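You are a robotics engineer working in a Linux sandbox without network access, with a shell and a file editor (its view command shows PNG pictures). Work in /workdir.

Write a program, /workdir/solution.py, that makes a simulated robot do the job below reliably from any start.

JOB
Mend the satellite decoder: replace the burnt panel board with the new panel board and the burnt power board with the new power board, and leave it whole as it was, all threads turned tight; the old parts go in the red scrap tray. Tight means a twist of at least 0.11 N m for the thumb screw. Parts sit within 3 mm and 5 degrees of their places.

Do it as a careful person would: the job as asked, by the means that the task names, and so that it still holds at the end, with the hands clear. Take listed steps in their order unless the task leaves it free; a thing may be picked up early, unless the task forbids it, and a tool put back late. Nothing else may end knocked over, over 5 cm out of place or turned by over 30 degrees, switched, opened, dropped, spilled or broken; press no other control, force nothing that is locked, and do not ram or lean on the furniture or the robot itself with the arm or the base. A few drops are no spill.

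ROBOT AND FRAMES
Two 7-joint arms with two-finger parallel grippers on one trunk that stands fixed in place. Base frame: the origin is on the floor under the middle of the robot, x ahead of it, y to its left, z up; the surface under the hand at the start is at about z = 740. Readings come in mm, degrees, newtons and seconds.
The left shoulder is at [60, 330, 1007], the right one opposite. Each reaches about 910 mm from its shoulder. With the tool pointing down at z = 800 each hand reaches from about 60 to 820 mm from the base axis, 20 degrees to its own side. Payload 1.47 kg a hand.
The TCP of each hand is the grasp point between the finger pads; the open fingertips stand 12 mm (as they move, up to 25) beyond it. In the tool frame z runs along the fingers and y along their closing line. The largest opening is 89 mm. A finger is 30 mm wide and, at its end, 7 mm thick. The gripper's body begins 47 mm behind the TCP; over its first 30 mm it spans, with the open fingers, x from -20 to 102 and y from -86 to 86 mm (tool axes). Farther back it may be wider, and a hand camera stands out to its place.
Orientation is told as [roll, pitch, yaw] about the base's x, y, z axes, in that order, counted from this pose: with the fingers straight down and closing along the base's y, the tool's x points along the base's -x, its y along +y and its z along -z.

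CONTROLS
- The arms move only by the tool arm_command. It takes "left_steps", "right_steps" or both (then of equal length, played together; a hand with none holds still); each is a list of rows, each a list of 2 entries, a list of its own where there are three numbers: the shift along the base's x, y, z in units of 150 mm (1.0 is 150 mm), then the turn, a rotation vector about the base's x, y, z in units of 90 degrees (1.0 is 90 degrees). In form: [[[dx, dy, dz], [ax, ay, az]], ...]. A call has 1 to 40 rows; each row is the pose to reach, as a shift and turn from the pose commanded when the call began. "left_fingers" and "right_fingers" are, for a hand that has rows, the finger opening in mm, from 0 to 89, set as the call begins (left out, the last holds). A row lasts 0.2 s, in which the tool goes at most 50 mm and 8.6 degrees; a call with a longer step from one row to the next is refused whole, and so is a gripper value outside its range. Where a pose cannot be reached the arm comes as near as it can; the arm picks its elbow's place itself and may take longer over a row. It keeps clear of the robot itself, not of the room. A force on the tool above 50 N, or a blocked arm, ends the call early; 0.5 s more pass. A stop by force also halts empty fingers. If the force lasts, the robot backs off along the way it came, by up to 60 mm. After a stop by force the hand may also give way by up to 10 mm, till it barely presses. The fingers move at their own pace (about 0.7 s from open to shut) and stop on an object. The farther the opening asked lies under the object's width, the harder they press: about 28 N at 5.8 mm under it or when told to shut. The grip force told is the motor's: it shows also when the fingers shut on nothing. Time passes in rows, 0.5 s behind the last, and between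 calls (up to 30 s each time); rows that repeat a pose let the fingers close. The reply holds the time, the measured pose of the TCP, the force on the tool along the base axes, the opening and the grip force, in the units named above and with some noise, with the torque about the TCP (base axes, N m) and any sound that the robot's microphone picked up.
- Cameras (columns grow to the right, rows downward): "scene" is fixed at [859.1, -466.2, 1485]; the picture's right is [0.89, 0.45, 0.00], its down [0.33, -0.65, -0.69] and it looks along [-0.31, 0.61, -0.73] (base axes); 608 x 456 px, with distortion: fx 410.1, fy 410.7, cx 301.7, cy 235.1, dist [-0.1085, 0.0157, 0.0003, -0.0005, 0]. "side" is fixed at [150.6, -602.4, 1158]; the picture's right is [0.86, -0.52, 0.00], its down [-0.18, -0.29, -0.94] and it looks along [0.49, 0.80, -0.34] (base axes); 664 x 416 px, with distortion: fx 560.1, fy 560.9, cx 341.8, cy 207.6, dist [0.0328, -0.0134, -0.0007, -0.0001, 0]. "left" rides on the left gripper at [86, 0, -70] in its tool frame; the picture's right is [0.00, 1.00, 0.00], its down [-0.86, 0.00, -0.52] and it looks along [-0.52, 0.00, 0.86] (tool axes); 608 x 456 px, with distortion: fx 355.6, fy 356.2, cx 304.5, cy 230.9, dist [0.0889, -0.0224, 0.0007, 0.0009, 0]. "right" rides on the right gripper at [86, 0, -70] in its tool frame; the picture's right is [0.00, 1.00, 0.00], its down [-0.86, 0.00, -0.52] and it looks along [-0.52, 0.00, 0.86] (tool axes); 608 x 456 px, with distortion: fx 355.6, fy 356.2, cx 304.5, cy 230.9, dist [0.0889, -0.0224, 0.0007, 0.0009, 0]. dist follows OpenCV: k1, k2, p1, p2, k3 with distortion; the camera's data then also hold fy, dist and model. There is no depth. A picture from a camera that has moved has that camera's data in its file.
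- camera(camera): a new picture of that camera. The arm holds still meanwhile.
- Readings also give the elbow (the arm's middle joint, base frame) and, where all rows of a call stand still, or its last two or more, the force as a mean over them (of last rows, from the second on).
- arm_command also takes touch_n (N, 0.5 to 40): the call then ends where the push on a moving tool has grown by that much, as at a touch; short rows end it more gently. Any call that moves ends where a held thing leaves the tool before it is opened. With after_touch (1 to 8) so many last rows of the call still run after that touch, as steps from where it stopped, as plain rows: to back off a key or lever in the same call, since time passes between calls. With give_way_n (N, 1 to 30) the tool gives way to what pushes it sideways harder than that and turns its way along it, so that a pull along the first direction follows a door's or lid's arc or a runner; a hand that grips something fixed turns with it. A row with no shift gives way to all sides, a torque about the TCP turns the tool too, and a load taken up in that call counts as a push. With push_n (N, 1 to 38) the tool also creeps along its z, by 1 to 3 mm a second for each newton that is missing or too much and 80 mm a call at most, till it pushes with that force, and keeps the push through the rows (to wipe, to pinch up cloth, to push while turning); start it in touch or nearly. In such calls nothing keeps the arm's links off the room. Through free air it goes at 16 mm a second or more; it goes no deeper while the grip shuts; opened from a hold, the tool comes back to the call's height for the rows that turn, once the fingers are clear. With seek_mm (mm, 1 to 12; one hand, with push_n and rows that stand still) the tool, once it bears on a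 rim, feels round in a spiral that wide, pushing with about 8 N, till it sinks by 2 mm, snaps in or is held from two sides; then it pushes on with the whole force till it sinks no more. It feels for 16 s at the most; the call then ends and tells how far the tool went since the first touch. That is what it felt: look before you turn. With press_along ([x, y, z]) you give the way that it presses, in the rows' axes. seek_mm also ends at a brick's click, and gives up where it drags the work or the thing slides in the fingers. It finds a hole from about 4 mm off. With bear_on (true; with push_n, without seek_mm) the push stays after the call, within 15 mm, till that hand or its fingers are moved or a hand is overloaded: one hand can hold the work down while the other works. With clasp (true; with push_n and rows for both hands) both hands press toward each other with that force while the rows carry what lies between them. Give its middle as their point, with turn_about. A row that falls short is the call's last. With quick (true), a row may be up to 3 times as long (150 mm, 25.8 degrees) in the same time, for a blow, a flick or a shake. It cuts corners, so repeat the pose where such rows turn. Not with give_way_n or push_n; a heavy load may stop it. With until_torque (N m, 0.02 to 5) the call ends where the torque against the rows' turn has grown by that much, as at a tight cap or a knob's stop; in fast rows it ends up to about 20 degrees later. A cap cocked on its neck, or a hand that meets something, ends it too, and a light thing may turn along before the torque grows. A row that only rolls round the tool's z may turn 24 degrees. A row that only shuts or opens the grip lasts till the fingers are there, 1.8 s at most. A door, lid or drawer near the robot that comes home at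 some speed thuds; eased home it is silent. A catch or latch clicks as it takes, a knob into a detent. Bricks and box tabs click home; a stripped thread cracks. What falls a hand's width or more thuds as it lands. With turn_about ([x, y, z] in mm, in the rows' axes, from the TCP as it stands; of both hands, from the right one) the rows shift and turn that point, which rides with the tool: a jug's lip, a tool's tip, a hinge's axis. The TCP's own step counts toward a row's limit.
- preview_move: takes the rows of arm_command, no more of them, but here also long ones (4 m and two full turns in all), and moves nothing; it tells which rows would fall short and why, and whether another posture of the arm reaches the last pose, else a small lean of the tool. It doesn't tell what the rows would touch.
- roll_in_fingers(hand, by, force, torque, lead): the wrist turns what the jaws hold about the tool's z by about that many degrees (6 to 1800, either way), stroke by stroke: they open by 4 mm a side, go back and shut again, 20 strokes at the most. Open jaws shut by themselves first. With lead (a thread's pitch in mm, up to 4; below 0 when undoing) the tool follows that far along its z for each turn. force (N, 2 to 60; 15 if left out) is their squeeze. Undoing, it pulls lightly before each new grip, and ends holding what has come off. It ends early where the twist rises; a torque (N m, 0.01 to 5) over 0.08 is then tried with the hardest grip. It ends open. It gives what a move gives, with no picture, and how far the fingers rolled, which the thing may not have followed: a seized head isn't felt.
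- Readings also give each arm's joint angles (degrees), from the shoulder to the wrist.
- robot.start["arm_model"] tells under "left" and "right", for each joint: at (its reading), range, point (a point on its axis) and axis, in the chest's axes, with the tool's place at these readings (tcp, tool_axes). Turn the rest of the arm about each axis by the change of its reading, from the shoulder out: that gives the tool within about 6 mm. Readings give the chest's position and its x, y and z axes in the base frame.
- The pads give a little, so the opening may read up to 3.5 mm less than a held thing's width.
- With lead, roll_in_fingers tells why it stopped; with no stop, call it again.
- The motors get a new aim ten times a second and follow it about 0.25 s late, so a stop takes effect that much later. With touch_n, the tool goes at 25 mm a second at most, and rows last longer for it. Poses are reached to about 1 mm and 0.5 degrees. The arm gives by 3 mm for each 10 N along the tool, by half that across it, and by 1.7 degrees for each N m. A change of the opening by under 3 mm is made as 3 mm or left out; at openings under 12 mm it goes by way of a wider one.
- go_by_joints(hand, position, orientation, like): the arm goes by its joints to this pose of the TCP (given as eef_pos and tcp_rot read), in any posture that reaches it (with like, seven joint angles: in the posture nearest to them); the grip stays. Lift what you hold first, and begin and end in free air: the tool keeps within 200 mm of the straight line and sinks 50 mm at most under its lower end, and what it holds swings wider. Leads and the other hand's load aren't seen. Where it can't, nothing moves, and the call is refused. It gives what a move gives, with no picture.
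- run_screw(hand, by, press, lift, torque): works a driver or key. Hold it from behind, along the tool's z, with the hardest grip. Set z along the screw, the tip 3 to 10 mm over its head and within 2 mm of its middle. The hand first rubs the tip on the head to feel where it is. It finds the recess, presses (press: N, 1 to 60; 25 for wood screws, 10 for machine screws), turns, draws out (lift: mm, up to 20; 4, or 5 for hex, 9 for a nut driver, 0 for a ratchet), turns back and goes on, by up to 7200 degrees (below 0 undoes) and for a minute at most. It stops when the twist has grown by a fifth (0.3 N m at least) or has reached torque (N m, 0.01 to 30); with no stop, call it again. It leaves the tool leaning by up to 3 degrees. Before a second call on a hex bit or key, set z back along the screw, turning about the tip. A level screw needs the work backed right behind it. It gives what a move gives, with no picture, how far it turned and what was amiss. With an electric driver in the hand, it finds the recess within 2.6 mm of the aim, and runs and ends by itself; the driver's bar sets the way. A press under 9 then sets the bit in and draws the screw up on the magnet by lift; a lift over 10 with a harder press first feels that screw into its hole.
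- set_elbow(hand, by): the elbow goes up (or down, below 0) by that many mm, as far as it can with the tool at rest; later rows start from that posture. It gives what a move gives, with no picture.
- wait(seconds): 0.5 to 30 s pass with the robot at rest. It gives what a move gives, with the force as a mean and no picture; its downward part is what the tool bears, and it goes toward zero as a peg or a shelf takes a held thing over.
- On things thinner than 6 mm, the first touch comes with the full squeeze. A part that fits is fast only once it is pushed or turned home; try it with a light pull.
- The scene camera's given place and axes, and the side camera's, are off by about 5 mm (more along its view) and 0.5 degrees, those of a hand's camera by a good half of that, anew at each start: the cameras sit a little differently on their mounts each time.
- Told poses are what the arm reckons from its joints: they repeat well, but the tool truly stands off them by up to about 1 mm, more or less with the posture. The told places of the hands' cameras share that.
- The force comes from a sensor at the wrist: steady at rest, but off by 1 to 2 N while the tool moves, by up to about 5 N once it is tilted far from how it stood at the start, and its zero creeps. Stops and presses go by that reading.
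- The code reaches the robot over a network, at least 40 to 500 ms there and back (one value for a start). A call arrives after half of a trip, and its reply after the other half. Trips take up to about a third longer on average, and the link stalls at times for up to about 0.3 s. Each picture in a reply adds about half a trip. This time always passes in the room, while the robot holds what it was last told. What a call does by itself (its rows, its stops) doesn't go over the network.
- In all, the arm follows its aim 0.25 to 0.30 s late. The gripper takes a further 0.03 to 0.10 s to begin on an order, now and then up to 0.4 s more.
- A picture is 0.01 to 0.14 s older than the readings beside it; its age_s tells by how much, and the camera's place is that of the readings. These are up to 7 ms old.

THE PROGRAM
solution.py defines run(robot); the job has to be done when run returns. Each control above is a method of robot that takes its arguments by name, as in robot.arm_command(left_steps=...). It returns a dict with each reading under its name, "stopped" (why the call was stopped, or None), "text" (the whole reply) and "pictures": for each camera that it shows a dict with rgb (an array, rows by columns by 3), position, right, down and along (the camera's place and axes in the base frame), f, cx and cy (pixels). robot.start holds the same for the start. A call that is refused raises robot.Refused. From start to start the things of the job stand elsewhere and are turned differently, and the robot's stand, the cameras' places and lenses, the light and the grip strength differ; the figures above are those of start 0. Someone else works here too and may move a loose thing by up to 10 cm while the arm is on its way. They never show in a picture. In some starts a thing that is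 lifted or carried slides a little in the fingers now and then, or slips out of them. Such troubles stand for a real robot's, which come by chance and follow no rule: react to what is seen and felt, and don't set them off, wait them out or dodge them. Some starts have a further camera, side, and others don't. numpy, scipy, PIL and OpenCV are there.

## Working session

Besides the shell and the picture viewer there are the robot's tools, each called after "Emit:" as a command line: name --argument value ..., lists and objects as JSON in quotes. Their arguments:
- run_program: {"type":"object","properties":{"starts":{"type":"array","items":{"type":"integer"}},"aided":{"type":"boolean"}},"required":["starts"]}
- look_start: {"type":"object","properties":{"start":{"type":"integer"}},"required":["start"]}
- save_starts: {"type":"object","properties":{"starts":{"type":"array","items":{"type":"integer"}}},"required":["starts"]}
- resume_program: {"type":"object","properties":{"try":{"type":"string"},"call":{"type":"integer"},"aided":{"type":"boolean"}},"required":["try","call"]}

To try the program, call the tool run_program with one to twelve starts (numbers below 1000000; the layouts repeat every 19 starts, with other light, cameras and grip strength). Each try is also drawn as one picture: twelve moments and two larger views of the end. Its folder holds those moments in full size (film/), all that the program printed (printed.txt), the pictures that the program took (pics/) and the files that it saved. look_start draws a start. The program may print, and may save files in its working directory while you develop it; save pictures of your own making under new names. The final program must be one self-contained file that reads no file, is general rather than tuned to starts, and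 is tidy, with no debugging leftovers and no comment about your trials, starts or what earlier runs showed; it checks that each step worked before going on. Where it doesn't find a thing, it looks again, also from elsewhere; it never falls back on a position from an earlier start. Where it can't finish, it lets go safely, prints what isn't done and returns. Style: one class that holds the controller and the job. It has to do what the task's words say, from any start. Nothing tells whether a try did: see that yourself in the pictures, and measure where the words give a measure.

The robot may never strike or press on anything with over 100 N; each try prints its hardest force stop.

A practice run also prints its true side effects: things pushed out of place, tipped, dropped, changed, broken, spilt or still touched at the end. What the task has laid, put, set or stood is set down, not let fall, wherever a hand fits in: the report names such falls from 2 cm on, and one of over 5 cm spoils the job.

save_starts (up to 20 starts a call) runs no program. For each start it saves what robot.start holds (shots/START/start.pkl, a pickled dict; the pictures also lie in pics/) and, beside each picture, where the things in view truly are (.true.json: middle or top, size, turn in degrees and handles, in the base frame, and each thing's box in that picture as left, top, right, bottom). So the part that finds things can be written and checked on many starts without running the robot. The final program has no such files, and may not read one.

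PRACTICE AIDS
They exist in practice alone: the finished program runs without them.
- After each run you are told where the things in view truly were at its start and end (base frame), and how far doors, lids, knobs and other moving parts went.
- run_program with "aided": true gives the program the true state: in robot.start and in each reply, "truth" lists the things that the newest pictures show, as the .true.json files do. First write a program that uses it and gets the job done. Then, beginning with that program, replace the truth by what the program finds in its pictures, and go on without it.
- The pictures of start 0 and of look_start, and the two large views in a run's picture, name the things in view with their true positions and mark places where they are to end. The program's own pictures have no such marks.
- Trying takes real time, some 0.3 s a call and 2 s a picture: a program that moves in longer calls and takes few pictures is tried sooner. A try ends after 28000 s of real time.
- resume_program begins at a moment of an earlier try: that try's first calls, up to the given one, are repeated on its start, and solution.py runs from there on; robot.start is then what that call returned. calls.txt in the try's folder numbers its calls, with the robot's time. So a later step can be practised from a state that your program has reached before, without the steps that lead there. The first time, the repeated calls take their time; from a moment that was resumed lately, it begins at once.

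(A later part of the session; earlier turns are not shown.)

```bash
cd /workdir && ls && wc src/*
```

```text
build.py
dev
list_truth.py
pics
runs
shots
solution.py
src
src_023
src_028
src_031
src_037
start0
v
  229  1240  9193 src/a_head.py
  324  2279 17090 src/b_vision.py
   59   306  2623 src/c_arm.py
  731  4080 37830 src/d_job.py
 1343  7905 66736 total
```

```bash
cd /workdir && cat src/a_head.py src/b_vision.py
```

```text
"""Mend the satellite decoder: open it, change its two burnt boards and close it again.

Lengths are in mm, angles in degrees, forces in newtons. A pose is a 4 x 4 matrix.
"""
from itertools import product
from types import SimpleNamespace

import cv2
import numpy as np
from scipy import ndimage
from scipy.spatial.transform import Rotation

TABLE = 740.0
TABLE_EDGE = 230  # the table is sure to reach this near to the robot
HANDS = ("left", "right")
OTHER = {"left": "right", "right": "left"}
SIDE = {"left": 1, "right": -1}


# ---------------------------------------------------------------- poses

def shift(x=0.0, y=0.0, z=0.0):
    pose = np.eye(4)
    pose[:3, 3] = x, y, z
    return pose


def turn(x=0.0, y=0.0, z=0.0):
    """The turn by a rotation vector."""
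    pose = np.eye(4)
    pose[:3, :3] = cv2.Rodrigues(np.radians([x, y, z]).astype(float))[0]
    return pose


def turn_of(pose):
    return Rotation.from_matrix(pose[:3, :3]).as_rotvec(degrees=True)


def yaw_of(pose):
    return np.degrees(np.arctan2(pose[1, 0], pose[0, 0]))


def wrap(angle):
    return (angle + 180) % 360 - 180


def apply(pose, points):
    return np.asarray(points, float) @ pose[:3, :3].T + pose[:3, 3]


def unit(vectors):
    return vectors / np.linalg.norm(vectors, axis=-1, keepdims=True)


def on_table(x, y, yaw):
    return shift(x, y, TABLE) @ turn(z=yaw)


def axes_of(pose):
    return shift(*-pose[:3, 3]) @ pose


def at_least(height, pose):
    return shift(z=max(height - pose[2, 3], 0)) @ pose


def close(a, b, distance, angle):
    return length(a[:3, 3] - b[:3, 3]) < distance and length(turn_of(inverse(a) @ b)) < angle


def poses_between(start, goal, pace):
    """Poses on a straight line to the goal, turning about the vertical and tilting at even rates."""
    way, change = (goal - start)[:3, 3], axes_of(goal @ inverse(start))
    yaw = wrap(2 * np.degrees(np.arctan2(*Rotation.from_matrix(change[:3, :3]).as_quat()[2:])))
    tilt = turn_of(turn(z=-yaw) @ change)
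    count = int(max(length(way) / pace, length([yaw, *tilt]) / 8)) + 1
    return [shift(*start[:3, 3] + k * way) @ turn(z=k * yaw) @ turn(*k * tilt) @ axes_of(start)
            for k in np.arange(1, count + 1) / count]


def require(condition, complaint):
    if not condition:
        raise RuntimeError(complaint)


inverse = np.linalg.inv
length = np.linalg.norm
DOWN = turn(y=180)


# ---------------------------------------------------------------- the parts

# Colour of each surface, and how sure it is to be brighter (+) or darker (-) than its neighbours.
# "any" hides what is behind it and is not measured itself.
PAINTS = {
    "table": ((196, 172, 120), 0.03),
    "grey": ((86, 88, 90), 0.0),
    "green": ((45, 110, 50), 0.0),
    "yellow": ((170, 140, 45), 0.0),
    "blue": ((45, 70, 140), 0.0),
    "red": ((165, 50, 42), 0.0),
    "brown": ((75, 58, 45), -0.4),
    "white": ((190, 188, 180), 0.3),
    "dark": ((40, 40, 40), -0.5),
    "slot": ((40, 41, 42), -0.5),
    "any": ((90, 90, 90), 0.0),
}
PAINT = {name: index for index, name in enumerate(PAINTS)}


def shape(*boxes):
    """A body made of boxes (paint, x0, x1, y0, y1, z0, z1), with points along its edges."""
    low = np.array([np.minimum(box[1::2], box[2::2]) for box in boxes], float)
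    high = np.array([np.maximum(box[1::2], box[2::2]) for box in boxes], float)
    paint = np.array([PAINT[box[0]] for box in boxes])
    corners = np.array([list(product(*zip(a, b))) for a, b in zip(low, high)])
    rows = []
    for k, axis in product(np.flatnonzero(paint != PAINT["any"]), range(3)):
        size, way = high[k, axis] - low[k, axis], np.eye(3)[axis]
        count = 1 if paint[k] == PAINT["slot"] else int(np.clip(size / 2.5, 3, 2.5 * size ** 0.5))
        for corner in corners[k][corners[k][:, axis] == low[k, axis]]:
            rows += [(*corner + way * size * (n + 1) / (count + 1), *way, size) for n in range(count)]
    rows = np.reshape(rows, (-1, 7))
    return SimpleNamespace(boxes=boxes, low=low, high=high, paint=paint, corners=corners,
                           points=rows[:, :3], ways=rows[:, 3:6], sizes=rows[:, 6])


def both_sides(paint, x0, x1, *rest):
    return (paint, x0, x1, *rest), (paint, -x0, -x1, *rest)


# The decoder's frame: the origin lies on the table under the vent, y points to the screws' side.
SHELL = (("grey", -109.7, 109.7, -71, 69.7, 3, 5),
         *both_sides("grey", 108, 110, -71, 69.7, 3, 24),
         ("grey", -109.7, 109.7, 67.3, 69.8, 3, 44.4),
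         ("grey", -113.6, 113.6, -75.3, -70.9, 4, 47),
         ("any", -118, 118, -79, 74, 0, 4.9))
BASE = shape(*SHELL,
             *both_sides("any", 91, 105, 52, 66, 5, 45),
             *both_sides("grey", 56, 66.5, -51, -41, 5, 29),
             ("green", -3.5, 91.5, -30.5, 54.5, 8.6, 10.1),
             ("white", 28.3, 71.7, 24.3, 49.7, 20.1, 20.2),
             ("white", 27.9, 52.1, -26, -16, 30.7, 30.8))
COVER = shape(("grey", -114, 114, -69.7, 73.9, 45, 47),
              *both_sides("grey", 112, 114, -69.7, 73.9, 10, 47),
              ("grey", -50, 50, -20, 20, 47, 59),
              *[("slot", x - 1.15, x + 1.15, -14.15, 14.15, 59, 59.1) for x in range(-42, 43, 6)],
              *both_sides("any", 88, 108, 49, 69, 47, 66))
DECODER = shape(*SHELL, *COVER.boxes)
PANEL = shape(("green", -62.5, 62.5, -0.8, 0.8, -14, 14),
              ("any", -31.5, 5.5, -7.8, -0.8, -8, 8),
              ("any", 9, 52, -7, -0.8, -7.5, 6))
CAPACITORS = ((-26, 9.3), (-19.2, -15.2), (23.5, -3), (22.3, -15.7))
POWER = shape(("yellow", -35, 35, -22.5, 22.5, 0, 1.6),
              ("dark", -11.7, 11.9, -7.7, 7.7, 1.6, 23.6),
              ("any", -8.5, 8.5, -11.5, 11.5, 4, 21),
              *[("any", x - 4, x + 4, y - 4, y + 4, 1.6, 13.6) for x, y in CAPACITORS])
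PLUG = shape(("blue", -12, 12, -6, 6, 9, 20.6),
             ("blue", -12, 12, -30, -6, 18.6, 20.6),
             ("blue", -12, 12, -30, -19.5, 13, 20.6),
             ("any", -10, 10, -1.5, 1.5, 0, 9))
TRAY = shape(("red", -99.6, 99.6, -69.6, 69.6, 0, 27.8))
TRAY_FLOOR = shape(("red", -88, 88, -58, 58, 0, 4))
SCREWS = ((-98, 59), (98, 59))
SCREW_TOP = 61


def repainted(body, paint, place=(0, 0, 0)):
    """The boxes of a body in one paint, moved to a place."""
    return [(paint, *np.add(box[1:], np.repeat(place, 2))) for box in body.boxes]


def grip_at(pose, width, opening, shut=0, cost=0):
    """A pose of the tool on a part: how wide the part is there, and how far the fingers open and shut."""
    return SimpleNamespace(pose=pose, width=width, opening=opening, shut=shut, cost=cost, misses=0)


def grips_from_above(place, yaw, *fingers):
    return [grip_at(shift(*place) @ turn(z=yaw + half) @ DOWN, *fingers) for half in (0, 180)]


def part(name, body, grips=(), seat=(0, 0, 0), entry=0, rests=(np.eye(4),), marks=(), mark_size=1, level=False):
    """A thing of the job.

    seat: its place in the decoder. entry: how far above that it first can touch.
    rests: the ways it can lie. marks: spots of strong contrast that tell its two ends apart.
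    level: whether it is sure to stand flat on the table.
    """
    return SimpleNamespace(name=name, shape=body, paint=body.boxes[0][0], grips=grips, seat=shift(*seat),
                           entry=entry, rests=rests, marks=np.reshape(marks, (-1, 3)), mark_size=mark_size,
                           level=level, pose=None, view=None, inside=False, grip=None, in_hand=None)


def panel_board(name, paint):
    by_the_top = [grip for x in (0, -40, 40) for grip in grips_from_above((x, 0, 33.5), 0, 2.6, 13, 0, abs(x))]
    by_the_edges = [grip_at(turn(z=face) @ turn(y=end) @ shift(x, depth) @ turn(x=90), 28.2, 38, 23, abs(x - 47))
                    for (face, depth), end, x in product(((0, 19), (180, 21.5)), (0, 180), (8, 20, 32, 45, 55))]
    pads = ((5.1, -6.2), (55.2, -1.4), (46.5, -1.3), (40, -8), (35.4, 7.3), (35.8, -7.4), (-5.8, -1.5), (-39.5, 3.7))
    marks = [(x, 0.8, z) for x, z in pads] + list(product((-27, -19, -11), [-7.8], (-5.5, 5.5)))
    return part(name, shape(repainted(PANEL, paint)[0], *PANEL.boxes[1:]), by_the_top + by_the_edges,
                (0, -46, 25.8), 18, [turn(x=roll) for roll in (90, -90, 0)], marks, 2)


def power_board(name, paint):
    return part(name, shape(repainted(POWER, paint)[0], *POWER.boxes[1:]), grips_from_above((0, 0, 39), 90, 24, 36),
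                (-55, 18.2, 15.2), 6, marks=[(-19.2, -15.2, 4), (-19.2, -15.2, 9), (-26, -7.3, 3)], mark_size=3.5)


def vented(name, body):
    return part(name, body, grips_from_above((0, 0, 73), 0, 40, 64), (0, 0.8, 0), 4,
                marks=[(-94, 55, 50), (94, 55, 50)], mark_size=7, level=body is DECODER)


def link_plug():
    return part("link plug", PLUG, grips_from_above((0, -2, 36), 90, 24, 36), (39.8, -21, 22.5), 8.5, [turn(x=21)])


def corners_of(item, pose):
    return apply(pose, item.shape.corners.reshape(-1, 3))


def middle_of(item, pose):
    corners = corners_of(item, pose)
    return (corners.min(0) + corners.max(0)) / 2


def floating(item, pose, height):
    """The pose, moved up or down till the item's lowest point is that high over the table."""
    return shift(z=TABLE + height - corners_of(item, pose)[:, 2].min()) @ pose


# ---------------------------------------------------------------- measuring

# How far a fit may shift and turn a thing, along and about three axes.
FIXED = (1e-4,) * 6
FLAT = (20, 20, 0.03, 0.02, 0.02, 10)
MEASURED = (0.01,) * 6
KNOWN = (0.5, 0.5, 0.3, 0.1, 0.1, 0.2)
BRUSHED = (1.5, 1.5, 0.3, 0.1, 0.1, 1)
SETTLED = (1.5, 1.5, 1, 0.5, 0.5, 0.5)
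NUDGED = (20, 20, 0.5, 0.2, 0.2, 10)
LOOSE = (20, 20, 3, 2, 2, 10)
FREE = (20, 20, 20, 15, 15, 15)
PINCHED = (5, 0.4, 5, 0.5, 5, 0.5)
SAME_ARM = (0.25, 0.25, 0.25, 0.025, 0.025, 0.025)
OTHER_ARM = (2, 2, 2, 0.3, 0.3, 0.3)
MOUNTED = (5, 5, 5, 0.4, 0.4, 0.4)
REACHES = (20, 14, 9, 6, 4, 2.5, 1.5, 1.5, 1.5)  # how far a fit looks for edges, stage by stage
CAMERA = shift(86.3, 0, -70) @ turn(y=-31.1) @ turn(z=90)


def sight(point, distance, yaw, lean=0.0):
    """The pose of a tool whose camera sees a point from this distance, clear of the fingers."""
    return shift(*point) @ turn(z=yaw) @ turn(y=-lean) @ DOWN @ shift(*-apply(CAMERA, (0, -distance / 6, distance)))


def gripper(opening):
    """The gripper's body and its fingers in the tool frame, with a little to spare."""
    tip, inner = 24.3 - 12.3 * (opening / 89) ** 3, opening / 2 - 1
    boxes = [("any", -24, 104, -inner - 46, inner + 46, -130, -45)]
    for side in (1, -1):
        boxes += [("any", -17, 17, side * inner, side * (inner + 8), tip - 42, tip + 1),
                  ("any", -17, 17, side * inner, side * (inner + 14), tip - 42, tip - 14),
                  ("any", -19, 19, side * inner, side * (inner + 22), tip - 60, tip - 34),
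                  ("any", -19, 19, side * inner, side * (inner + 36), tip - 75, tip - 48)]
    return shape(*boxes)


def white_balance(rgb):
    """Gains that take a camera's colour cast away, from a picture that shows mostly the table."""
    pixels = cv2.blur(rgb, (5, 5))[::6, ::6].reshape(-1, 3) + 1.0
    red, green, blue = pixels.T
    pixels = pixels[(red > 1.15 * blue) & (red > 0.95 * green) & (red < 1.6 * green) & (pixels.max(1) < 250)]
    pixels = pixels[pixels[:, 1] >= np.median(pixels[:, 1])]
    gains = PAINTS["table"][0] / np.median(pixels / pixels[:, 1:2], 0)
    return gains / gains[1]


def view_of(picture, gains, mount, opening):
    eye = shift(*picture["position"])
    eye[:3, :3] = Rotation.from_matrix(np.c_[picture["right"], picture["down"], picture["along"]]).as_matrix()
    view = SimpleNamespace(image=(picture["rgb"] * gains).astype(np.float32), eye=eye @ mount, slack=FIXED,
                           focal=np.array([picture["f"], picture.get("fy", picture["f"])]),
                           centre=np.array([picture["cx"], picture["cy"]]), dist=picture.get("dist", np.zeros(5)))
    clear = np.ones(view.image.shape[:2], np.uint8)
    for corners in gripper(opening).corners[1:]:
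        pixels = project(view, apply(eye @ inverse(CAMERA), corners))[0]
        cv2.fillConvexPoly(clear, cv2.convexHull(pixels.astype(np.int32)), 0)
    view.open = cv2.erode(clear, np.ones((9, 9))).astype(np.float32)
    return view


def project(view, points):
    """Pixels and depths of points in the base frame."""
    local = apply(inverse(view.eye), points)
    depth = np.maximum(local[..., 2], 1.0)
    x, y = local[..., 0] / depth, local[..., 1] / depth
    k1, k2, p1, p2, k3 = view.dist
    r = np.minimum(x * x + y * y, 1.5)
    gain = 1 + r * (k1 + r * (k2 + r * k3))
    bent = np.stack([x * gain + 2 * p1 * x * y + p2 * (r + 2 * x * x),
                     y * gain + p1 * (r + 2 * y * y) + 2 * p2 * x * y], -1)
    return np.clip(bent * view.focal + view.centre, -9999, 9999), depth


def sample(image, pixels):
    if not pixels.size:
        return np.zeros(pixels.shape[:2])
    return cv2.remap(image, pixels.astype(np.float32), None, cv2.INTER_LINEAR)


def cast(origin, targets, things):
    """The paint that each ray meets first, and where (1 is at its target)."""
    ahead, _, up = (targets - origin).T
    on_the_table = origin[..., 0] + ahead * (origin[..., 2] - TABLE) / np.maximum(-up, 1e-6) > TABLE_EDGE
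    nearest, paint = np.full(len(targets), np.inf), np.where(on_the_table, PAINT["table"], PAINT["any"])
    for thing in things:
        back = inverse(thing.pose)
        start = apply(back, origin)[..., None, :]
        way = apply(back, targets)[:, None] - start + 1e-9
        a, b = (thing.shape.low - start) / way, (thing.shape.high - start) / way
        enter, leave = np.minimum(a, b).max(2), np.maximum(a, b).min(2)
        enter[(enter > leave) | (enter < 0)] = np.inf
        closer = enter.min(1) < nearest
        nearest[closer] = enter.min(1)[closer]
        paint[closer] = thing.shape.paint[enter.argmin(1)][closer]
    return paint, nearest


def overlap(body, pose, things):
    """The share of the lines between the corners of a body's boxes that run into any of the things."""
    ends = np.array([pair for corners in apply(pose, body.corners) for pair in product(corners, repeat=2)])
    return np.mean(cast(ends[:, 0], ends[:, 1], things)[1] < 1)


def outline(view, thing, things):
    """Points of a thing's edges at which the view shows one paint next to another."""
    eye = view.eye[:3, 3]
    points = apply(thing.pose, thing.shape.points)
    ways = thing.shape.ways @ thing.pose[:3, :3].T
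    pixels, depth = project(view, points)
    keep = sample(view.open, pixels[None])[0] > 0.99
    slant = length(np.cross(ways, unit(points - eye)), axis=1)
    keep &= (slant > 0.25) & (slant * thing.shape.sizes * view.focal[0] / depth > 3.5)
    keep &= cast(eye, points, things)[1] > 1 - 0.3 / depth
    points, ways, depth = points[keep], ways[keep], depth[keep]
    across = unit(np.cross(ways, points - eye))
    step = across * (depth / view.focal[0])[:, None]
    far_a, a, b, far_b = (cast(eye, points + k * step, things)[0] for k in (1.5, 0.1, -0.1, -1.5))
    keep = (a != b) & (a == far_a) & (b == far_b) & (a != PAINT["any"]) & (b != PAINT["any"])
    tone = np.array([np.log(colour) - np.log(colour).mean() + bright for colour, bright in PAINTS.values()])
    back = inverse(thing.pose)
    return SimpleNamespace(points=apply(back, points[keep]), ways=ways[keep] @ back[:3, :3].T,
                           across=across[keep] @ back[:3, :3].T, contrast=unit(tone[a[keep]] - tone[b[keep]]),
                           fine=(a[keep] == PAINT["slot"]) | (b[keep] == PAINT["slot"]))


def edge_gaps(view, pose, edges, reach):
    """How many pixels each edge lies beside its place, how that changes per mm, and which were found."""
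    points = apply(pose, edges.points)
    pixels, depth = project(view, points)
    slopes = np.stack([project(view, points + 0.01 * axis)[0] - pixels for axis in np.eye(3)], 1) / 0.01
    along = unit(np.einsum("ni,nij->nj", edges.ways @ pose[:3, :3].T, slopes) + 1e-9)
    normal = along[:, ::-1] * (1, -1)
    normal *= np.sign(np.einsum("ni,nij,nj->n", edges.across @ pose[:3, :3].T, slopes, normal))[:, None]
    span = np.maximum(reach * view.focal[0] / depth, 3.0)
    steps = np.linspace(-1.4, 1.4, 43)
    line = pixels[:, None] + steps[:, None] * (span[:, None] * normal)[:, None]
    colours = sum(sample(view.image, line + k * along[:, None]) for k in (-2, -1, 0, 1, 2)) / 5
    if reach > 2:
        colours = 100 * np.log(colours + 15)  # so that edges in shadow count as much as lit ones
    rise = 7.5 * ndimage.gaussian_filter1d(np.einsum("nsc,nc->ns", colours, edges.contrast), 3, order=1)
    rise *= sample(view.open, line) > 0.99
    before, here, after = rise[:, 5:-7], rise[:, 6:-6], rise[:, 7:-5]
    peaks = here * (here > before) * (here >= after) * (before != 0) * (after != 0)
    best = np.arange(len(points)), (peaks * (1 - 0.5 * steps[6:-6] ** 2)).argmax(1)
    between = 0.5 * (after[best] - before[best]) / np.maximum(2 * here[best] - before[best] - after[best], 1e-6)
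    gaps = (steps[6:-6][best[1]] + np.clip(between, -1, 1) * (steps[1] - steps[0])) * span
    found = (peaks[best] > 2.5) & (~edges.fine | (reach < 3))
    return gaps, np.einsum("nij,nj->ni", slopes, normal), found, span


def leverage(frame, points, slopes):
    """Pixels per mm and per degree when the points move with a frame, along and about its axes."""
    slopes = slopes @ frame[:3, :3]
    return np.hstack([slopes, np.radians(np.cross(apply(inverse(frame), points), slopes))])


def model(body, pose, slack=FIXED, axes=np.eye(4)):
    return SimpleNamespace(shape=body, pose=pose, slack=slack, axes=axes_of(axes), score=0.0)


def fit(views, things, reaches=REACHES[1:], mount_slack=FIXED):
    """Move things and cameras, each within its slack, till the things' edges lie on the pictures'.

    Sets pose and score (the share of its edges that was found) of each thing and returns the
    correction of the mount that all the views have in common.
    """
    movers = [*things, *views]
    slack = np.concatenate([mover.slack for mover in movers] + [np.broadcast_to(mount_slack, 6)])
    moved, mount, edges = np.zeros(len(slack)), np.eye(4), {}
    for stage, reach in enumerate(reaches):
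        rows, gaps, spans = [np.zeros((0, len(slack)))], [[]], [[]]
        hits = [[] for _ in things]
        frames = [shift(*thing.pose[:3, 3]) @ thing.axes for thing in things]
        for (v, view), (t, thing) in product(enumerate(views, len(things)), enumerate(things)):
            if thing.slack is FIXED:
                continue
            if stage % 3 == 0:
                edges[v, t] = outline(view, thing, things)
            if not len(edges[v, t].points):
                continue
            gap, slopes, found, span = edge_gaps(view, thing.pose, edges[v, t], reach)
            hits[t] += list((found * np.where(np.abs(gap) < 0.4 * span, 1, 0.5))[~edges[v, t].fine])
            points = apply(thing.pose, edges[v, t].points[found])
            row = np.zeros((len(points), len(slack)))
            row[:, 6 * t:6 * t + 6] = leverage(frames[t], points, slopes[found])
            row[:, 6 * v:6 * v + 6] = row[:, -6:] = -leverage(view.eye, points, slopes[found])
            rows.append(row)
            gaps.append(gap[found])
            spans.append(span[found])
        rows, gaps, spans = np.vstack(rows), np.concatenate(gaps), np.concatenate(spans)
        change = np.zeros(len(slack))
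        for width in (1, 0.5, 0.25, 0.15, 0.12):
            weighted = rows.T / (1 + ((gaps - rows @ change) / (width * spans)) ** 2) ** 2
            change = np.linalg.solve(weighted @ rows + np.diag(slack ** -2.0), weighted @ gaps - moved / slack ** 2)
        moved += change
        steps = [shift(*part[:3]) @ turn(*part[3:]) for part in change.reshape(-1, 6)]
        mount = mount @ steps[-1]
        for thing, frame, step, hit in zip(things, frames, steps, hits):
            thing.pose = frame @ step @ inverse(frame) @ thing.pose
            thing.score = sum(hit) / max(len(hit), 16)
        for view, step in zip(views, steps[len(things):]):
            view.eye = view.eye @ steps[-1] @ step
    return mount


def by_its_slots(view, pose):
    """The pose of the cover, moved by whole slots till all the slots of its vent lie on dark lines."""
    pixels = project(view, apply(pose, [(x, 0, 59) for x in range(-75, 76, 3)]))[0]
    light = np.log(sample(view.image, pixels[None])[0].sum(1) + 15)
    dark = np.minimum(light[:-1:2], light[2::2]) - light[1::2]
    return pose @ shift(6 * np.convolve(np.clip(dark, 0, 0.1), np.ones(15), "valid").argmax() - 30)


# ---------------------------------------------------------------- finding

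CELL = 3
CELLS = np.mgrid[150:880:CELL, -540:690:CELL].transpose(1, 2, 0).astype(float)


def painted(view, paint):
    """Where a view shows this paint."""
    red, green, blue = np.moveaxis(cv2.GaussianBlur(view.image, (0, 0), 1) + 2, 2, 0)
    warm, cool, light = np.log(red / green), np.log(blue / green), green / np.percentile(green, 80)
    masks = {"table": (np.abs(warm - 0.13) < 0.065) & (np.abs(cool + 0.37) < 0.11) & (light > 0.3),
             "grey": (np.abs(warm) < 0.1) & (np.abs(cool + 0.04) < 0.14) & (light < 1.1),
             "green": (warm < -0.25) & (cool < -0.25),
             "yellow": (np.abs(warm - 0.12) < 0.12) & (cool < -0.52),
             "blue": cool > 0.2,
             "red": warm > 0.55,
             "brown": (np.abs(warm - 0.2) < 0.2) & (cool < 0.05) & (light < 0.55)}
    masks["mixed"] = ~masks["table"] & ~masks["red"]
    return masks[paint].astype(np.float32)


def plan(views, paint, height):
    """A map of the table at a height: 1 where the views show the paint, -1 where not, 0 where unseen."""
    votes, seen = 0, 0
    for view in views:
        pixels = project(view, np.insert(CELLS, 2, TABLE + height, 2))[0]
        votes += sample(view.open * (2 * painted(view, paint) - 1), pixels)
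        seen += sample(view.open, pixels)
    return votes / np.maximum(seen, 1)


def area(body, pose, margin=0.0, cells=CELLS):
    """The cells of a map that lie under a body or within a margin of it."""
    corners = (apply(pose, body.corners.reshape(-1, 3))[:, :2] - cells[0, 0]) / CELL
    mask = np.zeros(cells.shape[:2], np.uint8)
    hull = cv2.convexHull(np.round(corners[:, ::-1]).astype(np.int32))
    cv2.polylines(cv2.fillConvexPoly(mask, hull, 1), [hull], True, 1, max(round(2 * margin / CELL), 1))
    return mask > 0


def mean_under(values, body, pose, inner=None, outer=0.0):
    """For a body put at each cell of a map, the map's mean under it, or between two margins round it."""
    reach = CELL * int((length(body.corners, axis=2).max() + length(pose[:2, 3]) + outer) / CELL + 1)
    cells = np.mgrid[-reach:reach + 1:CELL, -reach:reach + 1:CELL].transpose(1, 2, 0)
    stencil = area(body, pose, outer, cells)
    if inner is not None:
        stencil &= ~area(body, pose, inner, cells)
    return cv2.filter2D(values.astype(np.float32), -1, stencil / stencil.sum(), borderType=cv2.BORDER_REPLICATE)


def candidates(views, item, elsewhere):
    """Poses at which a patch of the item's paint and size lies, the likeliest first."""
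    found = []
    for rest in item.rests:
        middle = middle_of(item, rest)
        rest = floating(item, shift(*-middle) @ rest, 0)
        paint = np.where(elsewhere, -0.5, plan(views, item.paint, middle_of(item, rest)[2] - TABLE))
        poses = [turn(z=yaw) @ rest for yaw in range(0, 180, 6)]
        matches = np.array([mean_under(paint, item.shape, pose) - mean_under(paint, item.shape, pose, 3, 18)
                            for pose in poses])
        best = matches.max(0)
        for _ in range(3):
            cell = np.unravel_index(best.argmax(), best.shape)
            if best[cell] > 0.5:
                found.append((best[cell], shift(*CELLS[cell]) @ poses[matches.argmax(0)[cell]]))
            best[length(CELLS - CELLS[cell], axis=2) < 90] = 0
    return [pose for _, pose in sorted(found, key=lambda match: -match[0])]


def speckle(view, item, pose):
    """How much contrast the view shows at those of an item's marks that face it."""
    patch = np.array(list(product(np.linspace(-1, 1, 7), repeat=2))) * item.mark_size @ view.eye[:3, :2].T
    marks, values = apply(pose, item.marks), [0.0]
    for mark in marks[cast(view.eye[:3, 3], marks, [model(shape(item.shape.boxes[0]), pose)])[1] > 0.999]:
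        pixels = project(view, mark + patch)[0][None]
        if sample(view.open, pixels).min() > 0.99:
            values.append(np.log(sample(view.image, pixels)[0] + 5).std(0).max())
    return np.mean(values)


def perched(view, item, pose, scenery):
    """A pose on the table, or those higher up that look the same where something else stands there."""
    middle = middle_of(item, pose)
    if cast(middle + (0, 0, 100), middle[None], scenery)[1] == np.inf:
        return [pose]
    ray = view.eye[:3, 3] - middle
    return [shift(*ray * height / ray[2]) @ pose for height in (0, 8, 16, 28, 40)]


def recognise(views, item, poses, scenery=()):
    """The model that fits the views best, of those that start from these poses, either way round."""
    things, poses = [], [higher for pose in poses for higher in perched(views[0], item, pose, scenery)]
    for pose, yaw in product(poses, (0, 180)):
        middle = shift(*middle_of(item, pose))
        pose = middle @ turn(z=yaw) @ inverse(middle) @ pose
        loose = model(item.shape, pose, LOOSE if len(views) == 1 else FREE)
        fit(views, [loose, *scenery])
        level = shift(*loose.pose[:2, 3], pose[2, 3]) @ turn(z=yaw_of(loose.pose @ inverse(pose))) @ axes_of(pose)
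        flat = model(item.shape, level, FLAT)
        fit(views, [flat, *scenery], REACHES[4:])
        thing = flat if item.level or flat.score > loose.score - 0.05 else loose
        points = apply(thing.pose, item.shape.points)
        buried = np.mean(cast(points + (0, 0, 100), points, scenery)[1] < 0.99) > 0.3
        thing.score = 0 if buried else max(flat.score, loose.score)
        things.append(thing)
    best = max(thing.score for thing in things)
    return max((thing for thing in things if thing.score > best - 0.15),
               key=lambda thing: thing.score + 2 * np.mean([speckle(view, item, thing.pose) for view in views]))
```

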